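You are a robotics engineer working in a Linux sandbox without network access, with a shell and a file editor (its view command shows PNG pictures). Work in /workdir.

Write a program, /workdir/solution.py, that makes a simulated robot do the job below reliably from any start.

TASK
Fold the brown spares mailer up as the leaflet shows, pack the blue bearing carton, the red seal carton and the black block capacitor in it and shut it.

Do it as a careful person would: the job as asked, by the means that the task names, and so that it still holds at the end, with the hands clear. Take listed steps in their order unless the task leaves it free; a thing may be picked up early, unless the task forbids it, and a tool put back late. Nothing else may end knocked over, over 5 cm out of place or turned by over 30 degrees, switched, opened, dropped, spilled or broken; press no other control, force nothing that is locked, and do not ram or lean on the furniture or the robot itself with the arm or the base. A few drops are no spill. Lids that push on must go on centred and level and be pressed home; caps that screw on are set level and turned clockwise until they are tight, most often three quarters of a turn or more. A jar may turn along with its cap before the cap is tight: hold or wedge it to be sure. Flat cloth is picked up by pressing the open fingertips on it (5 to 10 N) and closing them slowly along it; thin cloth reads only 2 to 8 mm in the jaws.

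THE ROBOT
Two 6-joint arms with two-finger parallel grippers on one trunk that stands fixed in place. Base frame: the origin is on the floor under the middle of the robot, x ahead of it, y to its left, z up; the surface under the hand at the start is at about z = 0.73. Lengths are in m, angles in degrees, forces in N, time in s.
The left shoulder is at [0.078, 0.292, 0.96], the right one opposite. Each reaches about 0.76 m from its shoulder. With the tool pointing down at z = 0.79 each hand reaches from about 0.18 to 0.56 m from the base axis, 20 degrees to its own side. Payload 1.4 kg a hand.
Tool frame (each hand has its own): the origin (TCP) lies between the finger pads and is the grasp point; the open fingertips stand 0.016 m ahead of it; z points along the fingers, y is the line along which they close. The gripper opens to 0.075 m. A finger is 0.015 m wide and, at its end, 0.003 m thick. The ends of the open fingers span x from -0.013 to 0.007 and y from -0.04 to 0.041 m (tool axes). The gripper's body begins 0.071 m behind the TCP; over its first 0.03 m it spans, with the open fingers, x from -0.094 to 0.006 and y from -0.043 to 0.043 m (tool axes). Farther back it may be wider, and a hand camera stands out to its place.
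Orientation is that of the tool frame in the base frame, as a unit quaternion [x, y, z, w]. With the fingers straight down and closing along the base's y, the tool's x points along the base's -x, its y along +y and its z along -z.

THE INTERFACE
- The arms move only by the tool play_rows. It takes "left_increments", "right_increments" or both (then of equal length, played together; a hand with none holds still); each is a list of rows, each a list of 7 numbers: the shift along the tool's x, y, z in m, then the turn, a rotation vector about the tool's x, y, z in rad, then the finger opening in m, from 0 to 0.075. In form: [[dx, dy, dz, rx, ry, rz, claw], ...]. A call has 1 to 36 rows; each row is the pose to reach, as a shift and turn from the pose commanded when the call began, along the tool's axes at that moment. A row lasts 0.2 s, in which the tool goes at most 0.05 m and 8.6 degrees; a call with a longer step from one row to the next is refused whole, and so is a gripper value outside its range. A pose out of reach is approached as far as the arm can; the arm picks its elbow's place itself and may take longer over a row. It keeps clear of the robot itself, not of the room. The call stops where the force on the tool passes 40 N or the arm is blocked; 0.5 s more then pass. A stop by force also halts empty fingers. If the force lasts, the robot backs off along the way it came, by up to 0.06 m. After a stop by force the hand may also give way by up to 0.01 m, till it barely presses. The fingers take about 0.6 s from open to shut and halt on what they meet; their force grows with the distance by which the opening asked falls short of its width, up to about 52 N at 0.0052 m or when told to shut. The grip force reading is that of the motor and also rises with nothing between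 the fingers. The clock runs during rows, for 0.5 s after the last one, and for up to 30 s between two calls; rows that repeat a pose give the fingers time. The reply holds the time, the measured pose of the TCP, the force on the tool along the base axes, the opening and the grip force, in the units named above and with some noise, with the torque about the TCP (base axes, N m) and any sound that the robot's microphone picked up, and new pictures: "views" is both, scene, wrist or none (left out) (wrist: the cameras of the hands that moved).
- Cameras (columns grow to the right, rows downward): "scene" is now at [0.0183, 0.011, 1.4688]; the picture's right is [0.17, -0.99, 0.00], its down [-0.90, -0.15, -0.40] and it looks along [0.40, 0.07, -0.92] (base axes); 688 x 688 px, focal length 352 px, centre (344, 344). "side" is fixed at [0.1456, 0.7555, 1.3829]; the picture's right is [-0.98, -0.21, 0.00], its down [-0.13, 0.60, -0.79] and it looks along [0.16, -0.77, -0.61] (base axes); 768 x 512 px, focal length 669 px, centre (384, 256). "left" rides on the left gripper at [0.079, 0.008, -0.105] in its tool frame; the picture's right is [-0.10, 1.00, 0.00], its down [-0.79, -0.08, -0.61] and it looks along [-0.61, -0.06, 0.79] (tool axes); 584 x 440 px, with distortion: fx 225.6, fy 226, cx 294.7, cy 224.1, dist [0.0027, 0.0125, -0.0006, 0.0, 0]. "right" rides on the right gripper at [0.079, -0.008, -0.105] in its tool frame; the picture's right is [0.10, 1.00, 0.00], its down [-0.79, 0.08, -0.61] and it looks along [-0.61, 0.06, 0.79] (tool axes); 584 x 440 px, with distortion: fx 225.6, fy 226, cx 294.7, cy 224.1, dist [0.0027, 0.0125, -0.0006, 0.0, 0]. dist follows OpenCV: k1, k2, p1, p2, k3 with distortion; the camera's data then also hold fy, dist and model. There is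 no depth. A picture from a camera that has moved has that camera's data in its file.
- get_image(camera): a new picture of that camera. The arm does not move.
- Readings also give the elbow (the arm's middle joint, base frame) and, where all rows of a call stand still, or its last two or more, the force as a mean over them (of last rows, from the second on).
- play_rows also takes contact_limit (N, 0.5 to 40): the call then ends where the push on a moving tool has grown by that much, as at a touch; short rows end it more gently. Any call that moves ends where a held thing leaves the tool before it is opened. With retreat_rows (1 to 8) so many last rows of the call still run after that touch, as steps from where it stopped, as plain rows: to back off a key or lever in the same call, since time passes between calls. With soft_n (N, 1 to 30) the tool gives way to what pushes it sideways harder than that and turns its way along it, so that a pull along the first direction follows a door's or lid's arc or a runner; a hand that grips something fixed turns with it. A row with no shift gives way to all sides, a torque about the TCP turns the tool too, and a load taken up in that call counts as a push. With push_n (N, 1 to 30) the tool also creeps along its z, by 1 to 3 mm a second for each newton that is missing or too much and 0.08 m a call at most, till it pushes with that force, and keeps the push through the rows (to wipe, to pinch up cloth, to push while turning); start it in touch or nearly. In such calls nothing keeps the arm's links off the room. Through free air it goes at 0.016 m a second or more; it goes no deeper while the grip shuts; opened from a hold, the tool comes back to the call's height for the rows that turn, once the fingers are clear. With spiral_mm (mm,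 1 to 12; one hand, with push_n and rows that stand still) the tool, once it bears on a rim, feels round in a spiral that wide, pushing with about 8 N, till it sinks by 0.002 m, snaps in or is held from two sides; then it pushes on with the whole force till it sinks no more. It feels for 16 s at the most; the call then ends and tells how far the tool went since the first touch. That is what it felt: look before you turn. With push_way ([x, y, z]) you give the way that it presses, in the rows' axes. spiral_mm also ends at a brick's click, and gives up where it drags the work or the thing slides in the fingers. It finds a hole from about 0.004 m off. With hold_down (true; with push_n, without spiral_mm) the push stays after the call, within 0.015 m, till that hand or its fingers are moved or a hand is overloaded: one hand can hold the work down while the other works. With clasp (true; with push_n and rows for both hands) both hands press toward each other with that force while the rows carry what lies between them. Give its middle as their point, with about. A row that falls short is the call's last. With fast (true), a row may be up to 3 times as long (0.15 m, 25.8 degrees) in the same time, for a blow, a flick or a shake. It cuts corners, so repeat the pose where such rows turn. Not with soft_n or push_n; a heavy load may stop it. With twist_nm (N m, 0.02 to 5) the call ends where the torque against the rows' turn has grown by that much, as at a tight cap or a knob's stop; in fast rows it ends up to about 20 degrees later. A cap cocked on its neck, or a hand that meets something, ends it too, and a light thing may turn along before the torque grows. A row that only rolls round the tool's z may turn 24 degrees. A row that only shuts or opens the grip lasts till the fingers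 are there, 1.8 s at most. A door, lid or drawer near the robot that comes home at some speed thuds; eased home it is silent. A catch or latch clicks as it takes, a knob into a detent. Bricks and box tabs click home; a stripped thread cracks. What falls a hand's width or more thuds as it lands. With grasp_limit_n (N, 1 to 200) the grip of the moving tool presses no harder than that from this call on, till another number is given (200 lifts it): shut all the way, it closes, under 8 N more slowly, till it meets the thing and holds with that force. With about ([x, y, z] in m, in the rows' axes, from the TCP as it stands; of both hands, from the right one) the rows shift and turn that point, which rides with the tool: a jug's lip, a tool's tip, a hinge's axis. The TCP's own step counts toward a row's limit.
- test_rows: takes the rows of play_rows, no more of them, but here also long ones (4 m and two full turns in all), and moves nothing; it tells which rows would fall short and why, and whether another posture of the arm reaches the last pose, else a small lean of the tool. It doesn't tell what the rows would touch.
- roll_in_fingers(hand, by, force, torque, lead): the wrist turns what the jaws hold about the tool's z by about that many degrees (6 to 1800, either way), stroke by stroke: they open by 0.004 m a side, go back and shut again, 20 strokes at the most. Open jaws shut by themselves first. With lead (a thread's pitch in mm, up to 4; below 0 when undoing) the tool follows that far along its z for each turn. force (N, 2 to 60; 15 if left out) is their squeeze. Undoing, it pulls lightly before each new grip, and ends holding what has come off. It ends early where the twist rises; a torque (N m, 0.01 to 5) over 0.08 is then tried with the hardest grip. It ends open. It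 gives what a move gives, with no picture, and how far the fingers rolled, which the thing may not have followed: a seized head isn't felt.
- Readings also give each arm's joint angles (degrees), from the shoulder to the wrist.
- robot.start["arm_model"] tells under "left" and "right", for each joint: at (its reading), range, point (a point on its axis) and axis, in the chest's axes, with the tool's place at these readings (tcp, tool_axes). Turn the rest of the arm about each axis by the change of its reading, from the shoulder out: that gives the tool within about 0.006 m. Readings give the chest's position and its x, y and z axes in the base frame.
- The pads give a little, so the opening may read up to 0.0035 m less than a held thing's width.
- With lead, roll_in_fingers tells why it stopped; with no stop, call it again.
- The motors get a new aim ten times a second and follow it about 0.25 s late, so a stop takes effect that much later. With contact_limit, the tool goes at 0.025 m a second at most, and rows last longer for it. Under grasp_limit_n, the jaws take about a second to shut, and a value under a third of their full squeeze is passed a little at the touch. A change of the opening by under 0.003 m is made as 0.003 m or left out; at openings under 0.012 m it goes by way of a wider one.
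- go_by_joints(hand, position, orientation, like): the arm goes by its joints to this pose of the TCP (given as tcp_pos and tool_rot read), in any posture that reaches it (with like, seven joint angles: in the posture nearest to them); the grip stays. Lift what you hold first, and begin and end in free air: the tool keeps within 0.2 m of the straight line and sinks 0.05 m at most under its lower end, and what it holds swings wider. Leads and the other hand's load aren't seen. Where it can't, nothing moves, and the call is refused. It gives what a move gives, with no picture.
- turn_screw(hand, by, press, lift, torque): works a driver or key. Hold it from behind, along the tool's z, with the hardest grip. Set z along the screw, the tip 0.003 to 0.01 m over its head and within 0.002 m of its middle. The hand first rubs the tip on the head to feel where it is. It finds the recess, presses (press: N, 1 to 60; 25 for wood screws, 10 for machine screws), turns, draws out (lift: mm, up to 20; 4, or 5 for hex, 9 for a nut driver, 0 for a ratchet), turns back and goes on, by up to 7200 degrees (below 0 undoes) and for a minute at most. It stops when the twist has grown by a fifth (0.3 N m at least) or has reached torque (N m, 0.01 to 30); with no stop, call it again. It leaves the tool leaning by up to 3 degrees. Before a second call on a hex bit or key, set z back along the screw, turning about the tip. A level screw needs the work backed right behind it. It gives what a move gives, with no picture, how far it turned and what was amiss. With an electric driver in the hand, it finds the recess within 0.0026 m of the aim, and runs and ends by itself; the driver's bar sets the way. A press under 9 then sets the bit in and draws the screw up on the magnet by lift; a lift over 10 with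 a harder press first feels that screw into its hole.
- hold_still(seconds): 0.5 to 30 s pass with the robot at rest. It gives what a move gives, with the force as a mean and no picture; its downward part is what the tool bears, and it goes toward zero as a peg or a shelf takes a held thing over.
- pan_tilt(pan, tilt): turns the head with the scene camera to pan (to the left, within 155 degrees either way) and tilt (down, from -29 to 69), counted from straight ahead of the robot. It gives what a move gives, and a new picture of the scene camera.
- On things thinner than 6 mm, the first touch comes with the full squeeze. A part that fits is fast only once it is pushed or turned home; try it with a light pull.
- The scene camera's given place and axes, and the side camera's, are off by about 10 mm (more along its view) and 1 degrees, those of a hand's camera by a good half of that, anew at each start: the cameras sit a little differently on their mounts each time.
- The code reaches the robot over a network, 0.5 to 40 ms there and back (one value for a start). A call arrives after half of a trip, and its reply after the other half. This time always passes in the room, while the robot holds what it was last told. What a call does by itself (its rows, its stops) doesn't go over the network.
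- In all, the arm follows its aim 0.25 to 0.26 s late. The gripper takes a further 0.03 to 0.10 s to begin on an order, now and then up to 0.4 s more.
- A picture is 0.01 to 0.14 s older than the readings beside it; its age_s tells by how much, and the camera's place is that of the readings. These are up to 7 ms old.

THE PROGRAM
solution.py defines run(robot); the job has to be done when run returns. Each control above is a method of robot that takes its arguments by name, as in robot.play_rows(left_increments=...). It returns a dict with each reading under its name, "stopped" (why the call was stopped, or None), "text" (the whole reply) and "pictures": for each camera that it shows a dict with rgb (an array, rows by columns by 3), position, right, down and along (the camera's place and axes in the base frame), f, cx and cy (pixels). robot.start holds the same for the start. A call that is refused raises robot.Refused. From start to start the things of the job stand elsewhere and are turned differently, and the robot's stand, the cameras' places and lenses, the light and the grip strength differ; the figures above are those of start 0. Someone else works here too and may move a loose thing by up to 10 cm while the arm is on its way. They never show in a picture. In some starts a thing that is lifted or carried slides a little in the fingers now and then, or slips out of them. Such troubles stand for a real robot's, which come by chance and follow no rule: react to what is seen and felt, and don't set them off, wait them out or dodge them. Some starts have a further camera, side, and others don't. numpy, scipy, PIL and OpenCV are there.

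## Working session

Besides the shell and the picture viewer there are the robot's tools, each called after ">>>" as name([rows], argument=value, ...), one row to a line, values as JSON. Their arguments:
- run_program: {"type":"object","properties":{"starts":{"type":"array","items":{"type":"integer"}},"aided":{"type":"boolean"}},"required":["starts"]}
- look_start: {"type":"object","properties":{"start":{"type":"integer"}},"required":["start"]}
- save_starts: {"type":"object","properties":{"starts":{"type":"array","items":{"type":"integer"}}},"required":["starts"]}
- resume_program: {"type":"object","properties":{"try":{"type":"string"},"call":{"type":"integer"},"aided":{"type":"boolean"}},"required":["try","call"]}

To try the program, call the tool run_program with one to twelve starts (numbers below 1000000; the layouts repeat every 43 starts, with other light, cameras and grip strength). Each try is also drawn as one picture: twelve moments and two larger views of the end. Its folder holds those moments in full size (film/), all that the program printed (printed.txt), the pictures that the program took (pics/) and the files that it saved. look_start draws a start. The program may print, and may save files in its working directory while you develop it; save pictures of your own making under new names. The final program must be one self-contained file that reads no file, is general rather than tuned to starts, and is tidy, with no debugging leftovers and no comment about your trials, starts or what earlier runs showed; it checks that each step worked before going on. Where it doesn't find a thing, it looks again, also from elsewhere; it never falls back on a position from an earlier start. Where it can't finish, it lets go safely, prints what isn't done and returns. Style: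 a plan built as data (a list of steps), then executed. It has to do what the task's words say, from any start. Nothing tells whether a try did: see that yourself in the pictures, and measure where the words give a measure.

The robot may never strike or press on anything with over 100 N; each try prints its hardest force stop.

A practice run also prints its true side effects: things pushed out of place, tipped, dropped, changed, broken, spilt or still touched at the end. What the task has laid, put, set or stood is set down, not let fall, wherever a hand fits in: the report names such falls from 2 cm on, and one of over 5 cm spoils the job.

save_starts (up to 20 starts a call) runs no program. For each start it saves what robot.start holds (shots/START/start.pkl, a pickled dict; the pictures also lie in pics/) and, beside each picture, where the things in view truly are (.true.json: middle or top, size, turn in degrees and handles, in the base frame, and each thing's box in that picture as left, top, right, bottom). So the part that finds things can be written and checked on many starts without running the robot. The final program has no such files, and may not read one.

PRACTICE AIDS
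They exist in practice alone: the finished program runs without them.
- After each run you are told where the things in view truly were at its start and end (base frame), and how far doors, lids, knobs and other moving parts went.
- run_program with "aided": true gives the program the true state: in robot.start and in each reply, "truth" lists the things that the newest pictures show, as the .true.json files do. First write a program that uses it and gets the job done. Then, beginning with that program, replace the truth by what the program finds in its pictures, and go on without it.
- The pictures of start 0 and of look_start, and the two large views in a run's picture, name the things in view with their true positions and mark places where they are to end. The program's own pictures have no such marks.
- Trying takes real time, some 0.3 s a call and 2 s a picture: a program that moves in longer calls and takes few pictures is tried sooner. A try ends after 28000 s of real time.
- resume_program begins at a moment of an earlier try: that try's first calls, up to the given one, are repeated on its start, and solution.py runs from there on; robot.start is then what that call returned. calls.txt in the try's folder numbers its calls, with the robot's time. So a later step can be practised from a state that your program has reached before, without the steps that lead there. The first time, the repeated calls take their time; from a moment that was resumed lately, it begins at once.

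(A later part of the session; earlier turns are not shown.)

```bash
cd /workdir && cat src/e_arms.py && cat tools/vz.py tools/tr.py
```

```text
# ---------------------------------------------------------------- the robot

SCENE = 0
CAMERAS = {SCENE: "scene", **HAND}
SAG = np.array([0, 0.07, 0.04, 0.4, 0, 0])


class Failed(Exception):
    """A step did not come out as it should."""


def sag(side, q):
    """How far the joints give under the arm's weight beyond what their motors read."""
    T, places, ways = arm_at(side, q)
    centres = np.array([places[1:3].mean(0), places[2:4].mean(0), places[3], places[4], apply(T, (-35, 0, -100))])
    masses = np.array([1.5, 1.2, 0.5, 0.5, 1.0]) * (np.array([1, 2, 2, 3, 5]) >= np.arange(6)[:, None])
    levers = masses @ centres - masses.sum(1, keepdims=True) * places
    return SAG * -9.8e-3 * np.cross(ways, levers)[:, 2]


class Calibration:
    """Learns from pictures of the flat blank how the joints and the cameras really sit."""

    def __init__(self):
        self.joints = {side: np.zeros(6) for side in SIDES}
        self.mounts = {camera: np.zeros(6) for camera in CAMERAS}
        self.frames, self.sightings = [], []

    def true_tool(self, side, reading):
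        q = joints_for(side, reading)[0]
        return arm_at(side, q + self.joints[side] + sag(side, q))[0]

    def tool_to_ask(self, side, T):
        q = joints_for(side, T)[0]
        return arm_at(side, np.clip(q - self.joints[side] - sag(side, q), JOINT_LOW, JOINT_HIGH))[0]

    def camera(self, camera, given, reading):
        if camera != SCENE:
            given = self.true_tool(camera, reading) @ inv(reading) @ given
        return given @ nudge(self.mounts[camera])

    def add(self, view, seen_from, covariance):
        """Notes from where a camera sees the blank, as it lies at the last of the frames."""
        noise = covariance + np.diag([0.4] * 3 + [0.15] * 3) ** 2
        self.sightings.append((view.camera, view.given, view.reading, len(self.frames) - 1,
                               inv(self.frames[-1]) @ seen_from, inv(np.linalg.cholesky(noise))))

    def solve(self):
        """Fits joints, mounts and frames to all sightings; returns how well these agree."""
        start = [frame.copy() for frame in self.frames]
        spread = np.array([3] * 12 + [12, 12, 12, 1.5, 1.5, 1.5] + [8, 8, 8, 1, 1, 1] * 2 + [100] * 3 * len(start))

        def misses(v):
            self.joints = dict(zip(SIDES, v[:12].reshape(2, 6)))
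            self.mounts = dict(zip((SCENE, *SIDES), v[12:30].reshape(3, 6)))
            self.frames = [frame @ nudge((x, y, 0, 0, 0, yaw)) for frame, (x, y, yaw) in zip(start, v[30:].reshape(-1, 3))]
            return np.concatenate([v / spread] + [scale @ nudge_of(inv(self.camera(*taken)) @ self.frames[number] @ seen)
                                                  for *taken, number, seen, scale in self.sightings])

        def weigh(miss, part):
            sizes = (miss[len(spread):].reshape(-1, 6) ** 2).mean(1)
            return np.r_[np.ones(len(spread)), np.repeat(1 / (1 + part * sizes / 4), 6)]

        v = np.r_[[*self.joints.values(), *(self.mounts[c] for c in (SCENE, *SIDES))]].ravel()
        v = np.r_[v, np.zeros(3 * len(start))]
        for _ in range(3):
            v = gauss_newton(misses, v, weigh)[0]
        return np.sqrt((misses(v)[len(spread):].reshape(-1, 6) ** 2).mean(1))


class Arms:
    """Moves and reads the robot in corrected poses.  A waypoint is a pose and an opening;
    either may be None to keep it."""

    def __init__(self, robot):
        self.robot, self.reply = robot, robot.start
        self.calibration, self.hues = Calibration(), {}
        self.asked = {side: self.reading(side) for side in SIDES}
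        self.claw = {side: min(self.opening(side), 75) for side in SIDES}
        self.clicks = 0

    def call(self, name, **arguments):
        try:
            self.reply = getattr(self.robot, name)(**arguments)
        except self.robot.Refused as refusal:
            raise Failed(f"the robot refused a move ({refusal})")
        self.clicks += "click" in str(self.reply.get("heard", ""))

    def reading(self, side):
        return pose(Rotation.from_quat(self.reply[HAND[side] + "_tool_rot"]).as_matrix(),
                    np.multiply(self.reply[HAND[side] + "_tcp_pos"], 1000))

    def tool(self, side):
        return self.calibration.true_tool(side, self.reading(side))

    def aim(self, side):
        return self.calibration.true_tool(side, self.asked[side])

    def opening(self, side):
        return self.reply[HAND[side] + "_opening"] * 1000

    def force(self, side):
        return np.array(self.reply[HAND[side] + "_force"])

    def rows(self, paths, speed, spin):
        """The waypoints of the hands cut into rows that keep in step."""
        last = {side: (self.aim(side), self.claw[side]) for side in paths}
        rows = {side: [] for side in paths}
        for i in range(max(map(len, paths.values()))):
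            ends = {side: [old if new is None else new for old, new in zip(last[side], path[min(i, len(path) - 1)])]
                    for side, path in paths.items()}
            legs = [nudge_of(inv(last[side][0]) @ ends[side][0]) for side in paths]
            count = int(np.ceil(max(max(norm(leg[:3]) / speed, norm(leg[3:]) / spin, 0.1) for leg in legs) / 0.2))
            for side in paths:
                (A, a), (B, b) = last[side], ends[side]
                rows[side] += [(self.calibration.tool_to_ask(side, between(A, B, k / count)), a + (b - a) * k / count)
                               for k in range(1, count + 1)]
            last = ends
        return rows

    def move(self, paths, speed=150, spin=35, dwell=0, may_stop=False, **options):
        """Plays the waypoints of one hand or both.  Returns whether they were played to the end."""
        rows = {side: steps + steps[-1:] * dwell for side, steps in self.rows(paths, speed, spin).items()}
        for first in range(0, len(rows[min(rows)]), 36):
            increments = {}
            for side, steps in rows.items():
                back = inv(self.asked[side])
                increments[HAND[side] + "_increments"] = [
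                    [*map(float, nudge_of(back @ T) * np.repeat([1e-3, np.pi / 180], 3)), float(np.clip(claw, 0, 75)) / 1000]
                    for T, claw in steps[first:first + 36]]
            self.call("play_rows", **increments, **options)
            for side, steps in rows.items():
                self.asked[side], self.claw[side] = steps[first:first + 36][-1]
                if self.reply["stopped"] or self.astray(side):
                    self.asked[side] = self.reading(side)
            if self.reply["stopped"]:
                if not may_stop:
                    raise Failed(self.reply["stopped"])
                return False
        return True

    def astray(self, side):
        """Whether the last rows of a hand fell short of what was asked."""
        miss = nudge_of(inv(self.asked[side]) @ self.reading(side))
        return any(key.startswith(HAND[side]) and "out of reach" in key for key in self.reply) and norm(miss) > 4

    def view(self, camera):
        view = View(self.robot.get_image(camera=CAMERAS[camera])["pictures"][CAMERAS[camera]])
        view.camera, view.reading = camera, None if camera == SCENE else self.reading(camera)
        view.pose = self.calibration.camera(camera, view.given, view.reading)
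        view.blockers = [(BEAM, np.eye(4))] + [body for side in SIDES for body in
                                               arm_solids(side, self.tool(side), self.opening(side), side != camera)]
        if camera not in self.hues:
            self.hues[camera] = guess_hues(view)
        view.bench, view.card = self.hues[camera]
        return view
import pickle,glob,json,sys,time
for _f in('a_geom','b_model','c_vision','d_find'): exec(open(f'/workdir/src/{_f}.py').read())
np.set_printoptions(precision=2,suppress=True,linewidth=200)
def tool(r,h): return pose(Rotation.from_quat(r[h+'_tool_rot']).as_matrix(),np.multiply(r[h+'_tcp_pos'],1000))
def mkview(pic,r,cam):
    v=View(pic); v.blockers=[s for g in SIDES for s in arm_solids(g,tool(r,HAND[g]),r[HAND[g]+'_opening']*1e3,cam!=HAND[g])]+[(BEAM,np.eye(4))]; return v
def overlay(v,fit,S=2,crop=None,rot=False,k=0):
    im=cv2.resize(((v.rgb/255.)**.7*255).astype('uint8'),None,fx=S,fy=S,interpolation=cv2.INTER_CUBIC)
    if fit:
        o=fit.outlines[k]; w=fit.weights[sum(len(x.owner) for x in fit.outlines[:k]):]
        for p,k,c in zip(o.pixels,w,o.on_card): cv2.circle(im,tuple(int(x) for x in np.round(((p+.5)*S-.5)*8)),8,((0,255,255) if c else (0,255,0)) if k>.3 else (255,0,0),-1,shift=3)
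    if crop: im=im[crop[1]*S:crop[3]*S,crop[0]*S:crop[2]*S]
    return np.ascontiguousarray(im[::-1,::-1]) if rot else im
def save(ims,cols,fn='/tmp/a.png'):
    ims=list(ims); h=max(i.shape[0] for i in ims); w=max(i.shape[1] for i in ims); ims=[np.pad(i,((0,h-i.shape[0]),(0,w-i.shape[1]),(0,0))) for i in ims]; ims+=[ims[0]*0]*(-len(ims)%cols)
    cv2.imwrite(fn,np.vstack([np.hstack(ims[k:k+cols]) for k in range(0,len(ims),cols)])[...,::-1])
import json,glob,sys
def truth(s):
    T={}
    for f in glob.glob(f'/workdir/shots/{s}/pics/*.true.json'):
        for t in json.load(open(f))['things']:
            T.setdefault(t['name'],t)
    return T
if __name__=='__main__':
    for s in range(43):
        T=truth(s)
        m=T['brown spares mailer']
        print(s,m['centre'],m['size'],m['yaw'],T.get('brown spares mailer inside',{}).get('size'),'|',' | '.join(f"{n[:5]} {T[n]['centre']} {T[n]['size']} {T[n]['yaw']}" for n in T if 'mailer' not in n))
    for n,t in truth(0).items(): print(t)
    names=set()
    for s in range(43): names|=set(truth(s))
    print(names)
```

```bash
cd /workdir && cat solution.py && ls runs | tail -8 && ls runs/060_start29 && cat dev/lib0.py
```

```text
import numpy as np, os, sys, time, pickle
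from scipy.spatial.transform import Rotation as Rot
np.set_printoptions(precision=4,suppress=True,linewidth=200)
def rx(a): return Rot.from_euler('x',a,degrees=True).as_matrix()
def ry(a): return Rot.from_euler('y',a,degrees=True).as_matrix()
def rz(a): return Rot.from_euler('z',a,degrees=True).as_matrix()
def pose(R=np.eye(3),p=(0,0,0)):
    T=np.eye(4);T[:3,:3]=R;T[:3,3]=p;return T
inv=np.linalg.inv
DOWN=np.diag([-1.,1,-1])
TIP=np.array([0,0,0.016])
def tip_pose(R,p): return pose(R,np.array(p)-R@TIP)
class Bot:
    def __init__(s,robot):
        s.robot=robot; s.r=robot.start; s.log=[]; s.n=0
        s.cmd={h:s.meas(h) for h in('left','right')}
        s.claw={h:min(0.075,s.r[h+'_opening']) for h in s.cmd}
        s.truth={}
        s.note()
    def note(s):
        if 'truth' in s.r: s.truth={t['name'].replace('brown spares mailer','m'):t for t in s.r['truth']}
    def meas(s,h): return pose(Rot.from_quat(s.r[h+'_tool_rot']).as_matrix(),s.r[h+'_tcp_pos'])
    def tip(s,h): return (s.meas(h)@[*TIP,1])[:3]
    def call(s,name,**kw):
        new=getattr(s.robot,name)(**kw); s.r={**s.r,**new} if name=='get_image' else new; s.n+=1; s.note()
        [print('  >>',k,v) for k,v in s.r.items() if not any(q in k for q in('left_','right_','chest','head','joints allow','truth','text','pictures','stopped','taken','stops so','arm_model')) and k!='t']
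        s.log.append((name,{k:v for k,v in kw.items()},{k:v for k,v in s.r.items() if k not in('pictures',)},{h:T.copy() for h,T in s.cmd.items()}))
        s.save(); return s.r
    def move(s,left=None,right=None,v=0.15,w=35,hold=0,**kw):
        paths={h:p for h,p in(('left',left),('right',right)) if p is not None}
        paths={h:([p] if not isinstance(p,list) else p) for h,p in paths.items()}
        paths={h:[(q if isinstance(q,tuple) else (q,None)) for q in p] for h,p in paths.items()}
        N=max(len(p) for p in paths.values()); seq={h:[] for h in paths}
        cur={h:(s.cmd[h],s.claw[h]) for h in paths}
        for i in range(N):
            n=1;seg={}
            for h,p in paths.items():
                T,c=p[min(i,len(p)-1)]; A,c0=cur[h]
                if T is None:T=A
                if c is None:c=c0
                d=T[:3,3]-A[:3,3]; rv=Rot.from_matrix(A[:3,:3].T@T[:3,:3]).as_rotvec()
                n=max(n,int(np.ceil(np.linalg.norm(d)/(v*.2)-1e-6)),int(np.ceil(np.degrees(np.linalg.norm(rv))/(w*.2)-1e-6)))
                seg[h]=(A,d,rv,c0,c); cur[h]=(T,c)
            for h,(A,d,rv,c0,c) in seg.items():
                for k in range(1,n+1): seq[h].append((pose(A[:3,:3]@Rot.from_rotvec(rv*k/n).as_matrix(),A[:3,3]+d*k/n),c0+(c-c0)*k/n))
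        for h in seq: seq[h]+= [seq[h][-1]]*hold
        L=len(next(iter(seq.values()))); views=kw.pop('views',None)
        for a in range(0,L,36):
            args=dict(kw)
            for h in seq:
                I=inv(s.cmd[h]); rows=[]
                for T,c in seq[h][a:a+36]:
                    D=I@T; rows.append([*map(float,D[:3,3]),*map(float,Rot.from_matrix(D[:3,:3]).as_rotvec()),float(np.clip(c,0,.075))])
                args[h+'_increments']=rows; s.cmd[h],s.claw[h]=seq[h][a:a+36][-1]
            if views and a+36>=L: args['views']=views
            s.call('play_rows',**args)
            far=[(k,v) for k,v in s.r.items() if 'out of reach' in k]
            if s.r['stopped'] or far:
                print('STOP',s.r['stopped'],far)
                for h in seq: s.cmd[h]=s.meas(h)
                if getattr(s,'strict',False): raise SystemExit('stopped')
                break
        return s.r
    def show(s,h,tag=''):
        M=s.meas(h);C=s.cmd[h]
        print(f"{s.n} t{s.r['t']} {tag} {h[0]} tip",(s.tip(h)*1000).round(1),'err',((M[:3,3]-C[:3,3])*1000).round(1),np.degrees(Rot.from_matrix(M[:3,:3]@C[:3,:3].T).as_rotvec()).round(1),'F',s.r[h+'_force'],'op',s.r[h+'_opening'])
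    def angles(s):
        print('   ',{n[2:]:t['now'] for n,t in s.truth.items() if 'now' in t and abs(t['now'])>.4}, (s.truth['m']['centre'],s.truth['m']['yaw'],s.truth['m']['tilt']) if 'm' in s.truth else '')
    def box(s):
        m=s.truth['m']; return pose(rz(m['yaw']),[*m['centre'][:2],0.73])
    def save(s): pickle.dump((s.log,s.cmd,s.claw),open('log.pkl','wb'))
def unit(v): v=np.array(v,float); return v/np.linalg.norm(v)
def frame(z,x):
    z=unit(z); x=np.array(x,float); x=unit(x-z*(x@z)); return np.column_stack([x,np.cross(z,x),z])
def sind(a): return np.sin(np.radians(a))
def cosd(a): return np.cos(np.radians(a))
def tp(B,p,z,x): return B@tip_pose(frame(z,x),np.array(p)/1e3)
def resumed(robot,run,n):
    b=Bot(robot); log=pickle.load(open(f'/workdir/runs/{run}/log.pkl','rb'))[0][:n]; b.cmd=log[-1][3]; b.log=log; b.n=n
    for name,kw,r,c in log:
        for h in b.claw:
            if h+'_increments' in kw: b.claw[h]=kw[h+'_increments'][-1][6]
        if 'truth' in r: b.truth={t['name'].replace('brown spares mailer','m'):t for t in r['truth']}
    return b
SIGN={'left':1,'right':-1}
LO=np.array([-148,-88,2,-88,2,-118.]);HI=np.array([173,118,175,88,178,118.])
def ik(h,T):
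    s=SIGN[h]; x,z=T[:3,0],T[:3,2]
    W=T[:3,3]-0.1663*z-0.0442*x
    d=W-np.array([0.06,0.3*s,0.96]); a=np.arctan2(d[1],d[0])
    e=np.array([np.cos(a),np.sin(a),0]); n=np.array([-np.sin(a),np.cos(a),0])
    u=np.array([z@e,z[2]]); u/=np.linalg.norm(u)+1e-12
    r,k=np.hypot(d[0],d[1])-0.02-0.0739*u[0],d[2]-0.0739*u[1]
    L=np.hypot(r,k); A,B=0.264,0.2523
    c=(L*L-A*A-B*B)/(2*A*B); el=np.arccos(np.clip(c,-1,1))
    q2=np.arctan2(r,k)-np.arctan2(B*np.sin(el),A+B*np.cos(el))
    q3=np.degrees(el)+13.76
    q4=(np.degrees(np.arctan2(u[0],u[1]))%360)-np.degrees(q2)-q3
    q5=90+s*np.degrees(np.arcsin(np.clip(z@n,-1,1)))
    a5=np.cross(n,z); a5/=np.linalg.norm(a5)+1e-12
    q6=np.degrees(np.arctan2(np.cross(a5,x)@z,a5@x))
    return np.array([-s*np.degrees(a),np.degrees(q2),q3,q4,q5,-s*q6]),L
def fk(h,q):
    s=SIGN[h]; a=-s*q[0]; up=np.array([0,0,1.])
    e=np.array([cosd(a),sind(a),0]); n=np.cross(up,e)
    way=lambda t: sind(t)*e+cosd(t)*up
    O=np.array([0.06,0.3*s,0.96]); S=O+0.02*e; E=S+0.264*way(q[1]); J=E+0.2523*way(q[1]+q[2]-13.76)
    u=way(q[1]+q[2]+q[3]); W=J+0.0739*u; a5=np.cross(n,u)
    z=cosd(s*(q[4]-90))*u+sind(s*(q[4]-90))*n
    x=cosd(-s*q[5])*a5+sind(-s*q[5])*np.cross(z,a5)
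    T=pose(np.column_stack([x,np.cross(z,x),z]),W+0.1663*z+0.0442*x)
    return T,np.array([O,S,E,J,W,W]),np.array([-s*up,n,n,n,-s*a5,-s*z])
def jac(h,q,p):
    T,P,A=fk(h,q); return np.cross(A,p-P).T,A.T
KJ=np.array([330,360,450,16,14,11.])
def press(h,T,F):
    q=ik(h,T)[0]; Jv=jac(h,q,(T@[*TIP,1])[:3])[0]
    return fk(h,q+np.degrees(Jv.T@F/KJ))[0]
def load(h,T,F,off):
    q=ik(h,T)[0]; Jv=jac(h,q,(T@[*(np.array(off)/1e3),1])[:3])[0]
    return fk(h,q+np.degrees(Jv.T@np.array(F,float)/KJ))[0]
def fp(B,p,z,x,off):
    R=frame(z,x); return B@pose(R,np.array(p)/1e3-R@np.array(off)/1e3)
def at(B,p,R,off=(0,0,16)): return B@pose(R,np.array(p)/1e3-R@np.array(off)/1e3)
def Rh(s,lean=0,az=0,roll=0):
    "s=+1 right side of the box; lean toward azimuth az (0 outward, 90 toward the robot); roll 0 = camera toward the robot, 90 = camera outward"
    d=np.array([s*cosd(az),-sind(az),0]); ax=np.cross([0,0,1.],d)
    return Rot.from_rotvec(np.radians(lean)*ax).as_matrix()@rz(s*roll)@frame((0,0,-1),(0,-1,0))
def run(robot):
    b=Bot(robot); B=pose(rz(-90),(.385,0,.73)); H={1:'right',-1:'left'}; pics=[]
    park=lambda g:tip_pose(DOWN,[.27,-.33*g,.97])
    def keep(r,cams):
        for c in cams: pics.append((c,r['pictures'][c],{k:v for k,v in b.r.items() if k not in('pictures','text')}))
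    b.move(left=(park(-1),.075),right=(park(1),.075)); keep(b.call('pan_tilt',pan=0,tilt=58),['scene'])
    for g in (-1,1):
        h=H[g]
        for p,R in (((90,-40,130),Rh(g)),((50,0,130),Rh(g,0,0,90)),((60,-50,100),Rh(g,30,0,90)),((130,40,110),Rh(g,52,25,0)),((200,0,80),Rh(g,52,0,0)),((90,14,100),rx(38)@Rh(g,0)),
                    ((70,50,130),Rh(g,70,0,90)),((110,-70,100),Rh(g,32,0,60)),((90,-40,130),Rh(g)),((0,-40,180),Rh(g,0,0,45)),((140,-60,60),Rh(g,0,0,0)),((78,-80,50),Rh(g,25,0,90)),((20,60,100),rx(20)@Rh(g,20,0,60)),((90,-40,130),Rh(g))):
            b.move(**{h:at(B,(g*p[0],*p[1:]),R)},hold=2,views='wrist',v=.2,w=40); keep(b.r,[h])
        b.move(**{h:(None,.03)},hold=3,views='wrist'); keep(b.r,[h]); b.move(**{h:(None,.0)},hold=3,views='wrist'); keep(b.r,[h])
        keep(b.call('get_image',camera='scene'),['scene'])
        b.move(**{h:(park(g),.075)})
    keep(b.call('get_image',camera='scene'),['scene'])
    pickle.dump(pics,open('cal.pkl','wb'))
056_start29
057_start29
058_start29
059_start29
060_start13
060_start17
060_start29
060_start36
cal.pkl
calls.txt
film
film.png
log.pkl
pics
printed.txt
solution.py
import numpy as np, os, sys, time, pickle
from scipy.spatial.transform import Rotation as Rot
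np.set_printoptions(precision=4,suppress=True,linewidth=200)
def rx(a): return Rot.from_euler('x',a,degrees=True).as_matrix()
def ry(a): return Rot.from_euler('y',a,degrees=True).as_matrix()
def rz(a): return Rot.from_euler('z',a,degrees=True).as_matrix()
def pose(R=np.eye(3),p=(0,0,0)):
    T=np.eye(4);T[:3,:3]=R;T[:3,3]=p;return T
inv=np.linalg.inv
DOWN=np.diag([-1.,1,-1])
TIP=np.array([0,0,0.016])
def tip_pose(R,p): return pose(R,np.array(p)-R@TIP)
class Bot:
    def __init__(s,robot):
        s.robot=robot; s.r=robot.start; s.log=[]; s.n=0
        s.cmd={h:s.meas(h) for h in('left','right')}
        s.claw={h:min(0.075,s.r[h+'_opening']) for h in s.cmd}
        s.truth={}
        s.note()
    def note(s):
        if 'truth' in s.r: s.truth={t['name'].replace('brown spares mailer','m'):t for t in s.r['truth']}
    def meas(s,h): return pose(Rot.from_quat(s.r[h+'_tool_rot']).as_matrix(),s.r[h+'_tcp_pos'])
    def tip(s,h): return (s.meas(h)@[*TIP,1])[:3]
    def call(s,name,**kw):
        new=getattr(s.robot,name)(**kw); s.r={**s.r,**new} if name=='get_image' else new; s.n+=1; s.note()
        [print('  >>',k,v) for k,v in s.r.items() if not any(q in k for q in('left_','right_','chest','head','joints allow','truth','text','pictures','stopped','taken','stops so','arm_model')) and k!='t']
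        s.log.append((name,{k:v for k,v in kw.items()},{k:v for k,v in s.r.items() if k not in('pictures',)},{h:T.copy() for h,T in s.cmd.items()}))
        s.save(); return s.r
    def move(s,left=None,right=None,v=0.15,w=35,hold=0,**kw):
        paths={h:p for h,p in(('left',left),('right',right)) if p is not None}
        paths={h:([p] if not isinstance(p,list) else p) for h,p in paths.items()}
        paths={h:[(q if isinstance(q,tuple) else (q,None)) for q in p] for h,p in paths.items()}
        N=max(len(p) for p in paths.values()); seq={h:[] for h in paths}
        cur={h:(s.cmd[h],s.claw[h]) for h in paths}
        for i in range(N):
            n=1;seg={}
            for h,p in paths.items():
                T,c=p[min(i,len(p)-1)]; A,c0=cur[h]
                if T is None:T=A
                if c is None:c=c0
                d=T[:3,3]-A[:3,3]; rv=Rot.from_matrix(A[:3,:3].T@T[:3,:3]).as_rotvec()
                n=max(n,int(np.ceil(np.linalg.norm(d)/(v*.2)-1e-6)),int(np.ceil(np.degrees(np.linalg.norm(rv))/(w*.2)-1e-6)))
                seg[h]=(A,d,rv,c0,c); cur[h]=(T,c)
            for h,(A,d,rv,c0,c) in seg.items():
                for k in range(1,n+1): seq[h].append((pose(A[:3,:3]@Rot.from_rotvec(rv*k/n).as_matrix(),A[:3,3]+d*k/n),c0+(c-c0)*k/n))
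        for h in seq: seq[h]+= [seq[h][-1]]*hold
        L=len(next(iter(seq.values()))); views=kw.pop('views',None)
        for a in range(0,L,36):
            args=dict(kw)
            for h in seq:
                I=inv(s.cmd[h]); rows=[]
                for T,c in seq[h][a:a+36]:
                    D=I@T; rows.append([*map(float,D[:3,3]),*map(float,Rot.from_matrix(D[:3,:3]).as_rotvec()),float(np.clip(c,0,.075))])
                args[h+'_increments']=rows; s.cmd[h],s.claw[h]=seq[h][a:a+36][-1]
            if views and a+36>=L: args['views']=views
            s.call('play_rows',**args)
            far=[(k,v) for k,v in s.r.items() if 'out of reach' in k]
            if s.r['stopped'] or far:
                print('STOP',s.r['stopped'],far)
                for h in seq: s.cmd[h]=s.meas(h)
                if getattr(s,'strict',False): raise SystemExit('stopped')
                break
        return s.r
    def show(s,h,tag=''):
        M=s.meas(h);C=s.cmd[h]
        print(f"{s.n} t{s.r['t']} {tag} {h[0]} tip",(s.tip(h)*1000).round(1),'err',((M[:3,3]-C[:3,3])*1000).round(1),np.degrees(Rot.from_matrix(M[:3,:3]@C[:3,:3].T).as_rotvec()).round(1),'F',s.r[h+'_force'],'op',s.r[h+'_opening'])
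    def angles(s):
        print('   ',{n[2:]:t['now'] for n,t in s.truth.items() if 'now' in t and abs(t['now'])>.4}, (s.truth['m']['centre'],s.truth['m']['yaw'],s.truth['m']['tilt']) if 'm' in s.truth else '')
    def box(s):
        m=s.truth['m']; return pose(rz(m['yaw']),[*m['centre'][:2],0.73])
    def save(s): pickle.dump((s.log,s.cmd,s.claw),open('log.pkl','wb'))
def unit(v): v=np.array(v,float); return v/np.linalg.norm(v)
def frame(z,x):
    z=unit(z); x=np.array(x,float); x=unit(x-z*(x@z)); return np.column_stack([x,np.cross(z,x),z])
def sind(a): return np.sin(np.radians(a))
def cosd(a): return np.cos(np.radians(a))
def tp(B,p,z,x): return B@tip_pose(frame(z,x),np.array(p)/1e3)
def resumed(robot,run,n):
    b=Bot(robot); log=pickle.load(open(f'/workdir/runs/{run}/log.pkl','rb'))[0][:n]; b.cmd=log[-1][3]; b.log=log; b.n=n
    for name,kw,r,c in log:
        for h in b.claw:
            if h+'_increments' in kw: b.claw[h]=kw[h+'_increments'][-1][6]
        if 'truth' in r: b.truth={t['name'].replace('brown spares mailer','m'):t for t in r['truth']}
    return b
```

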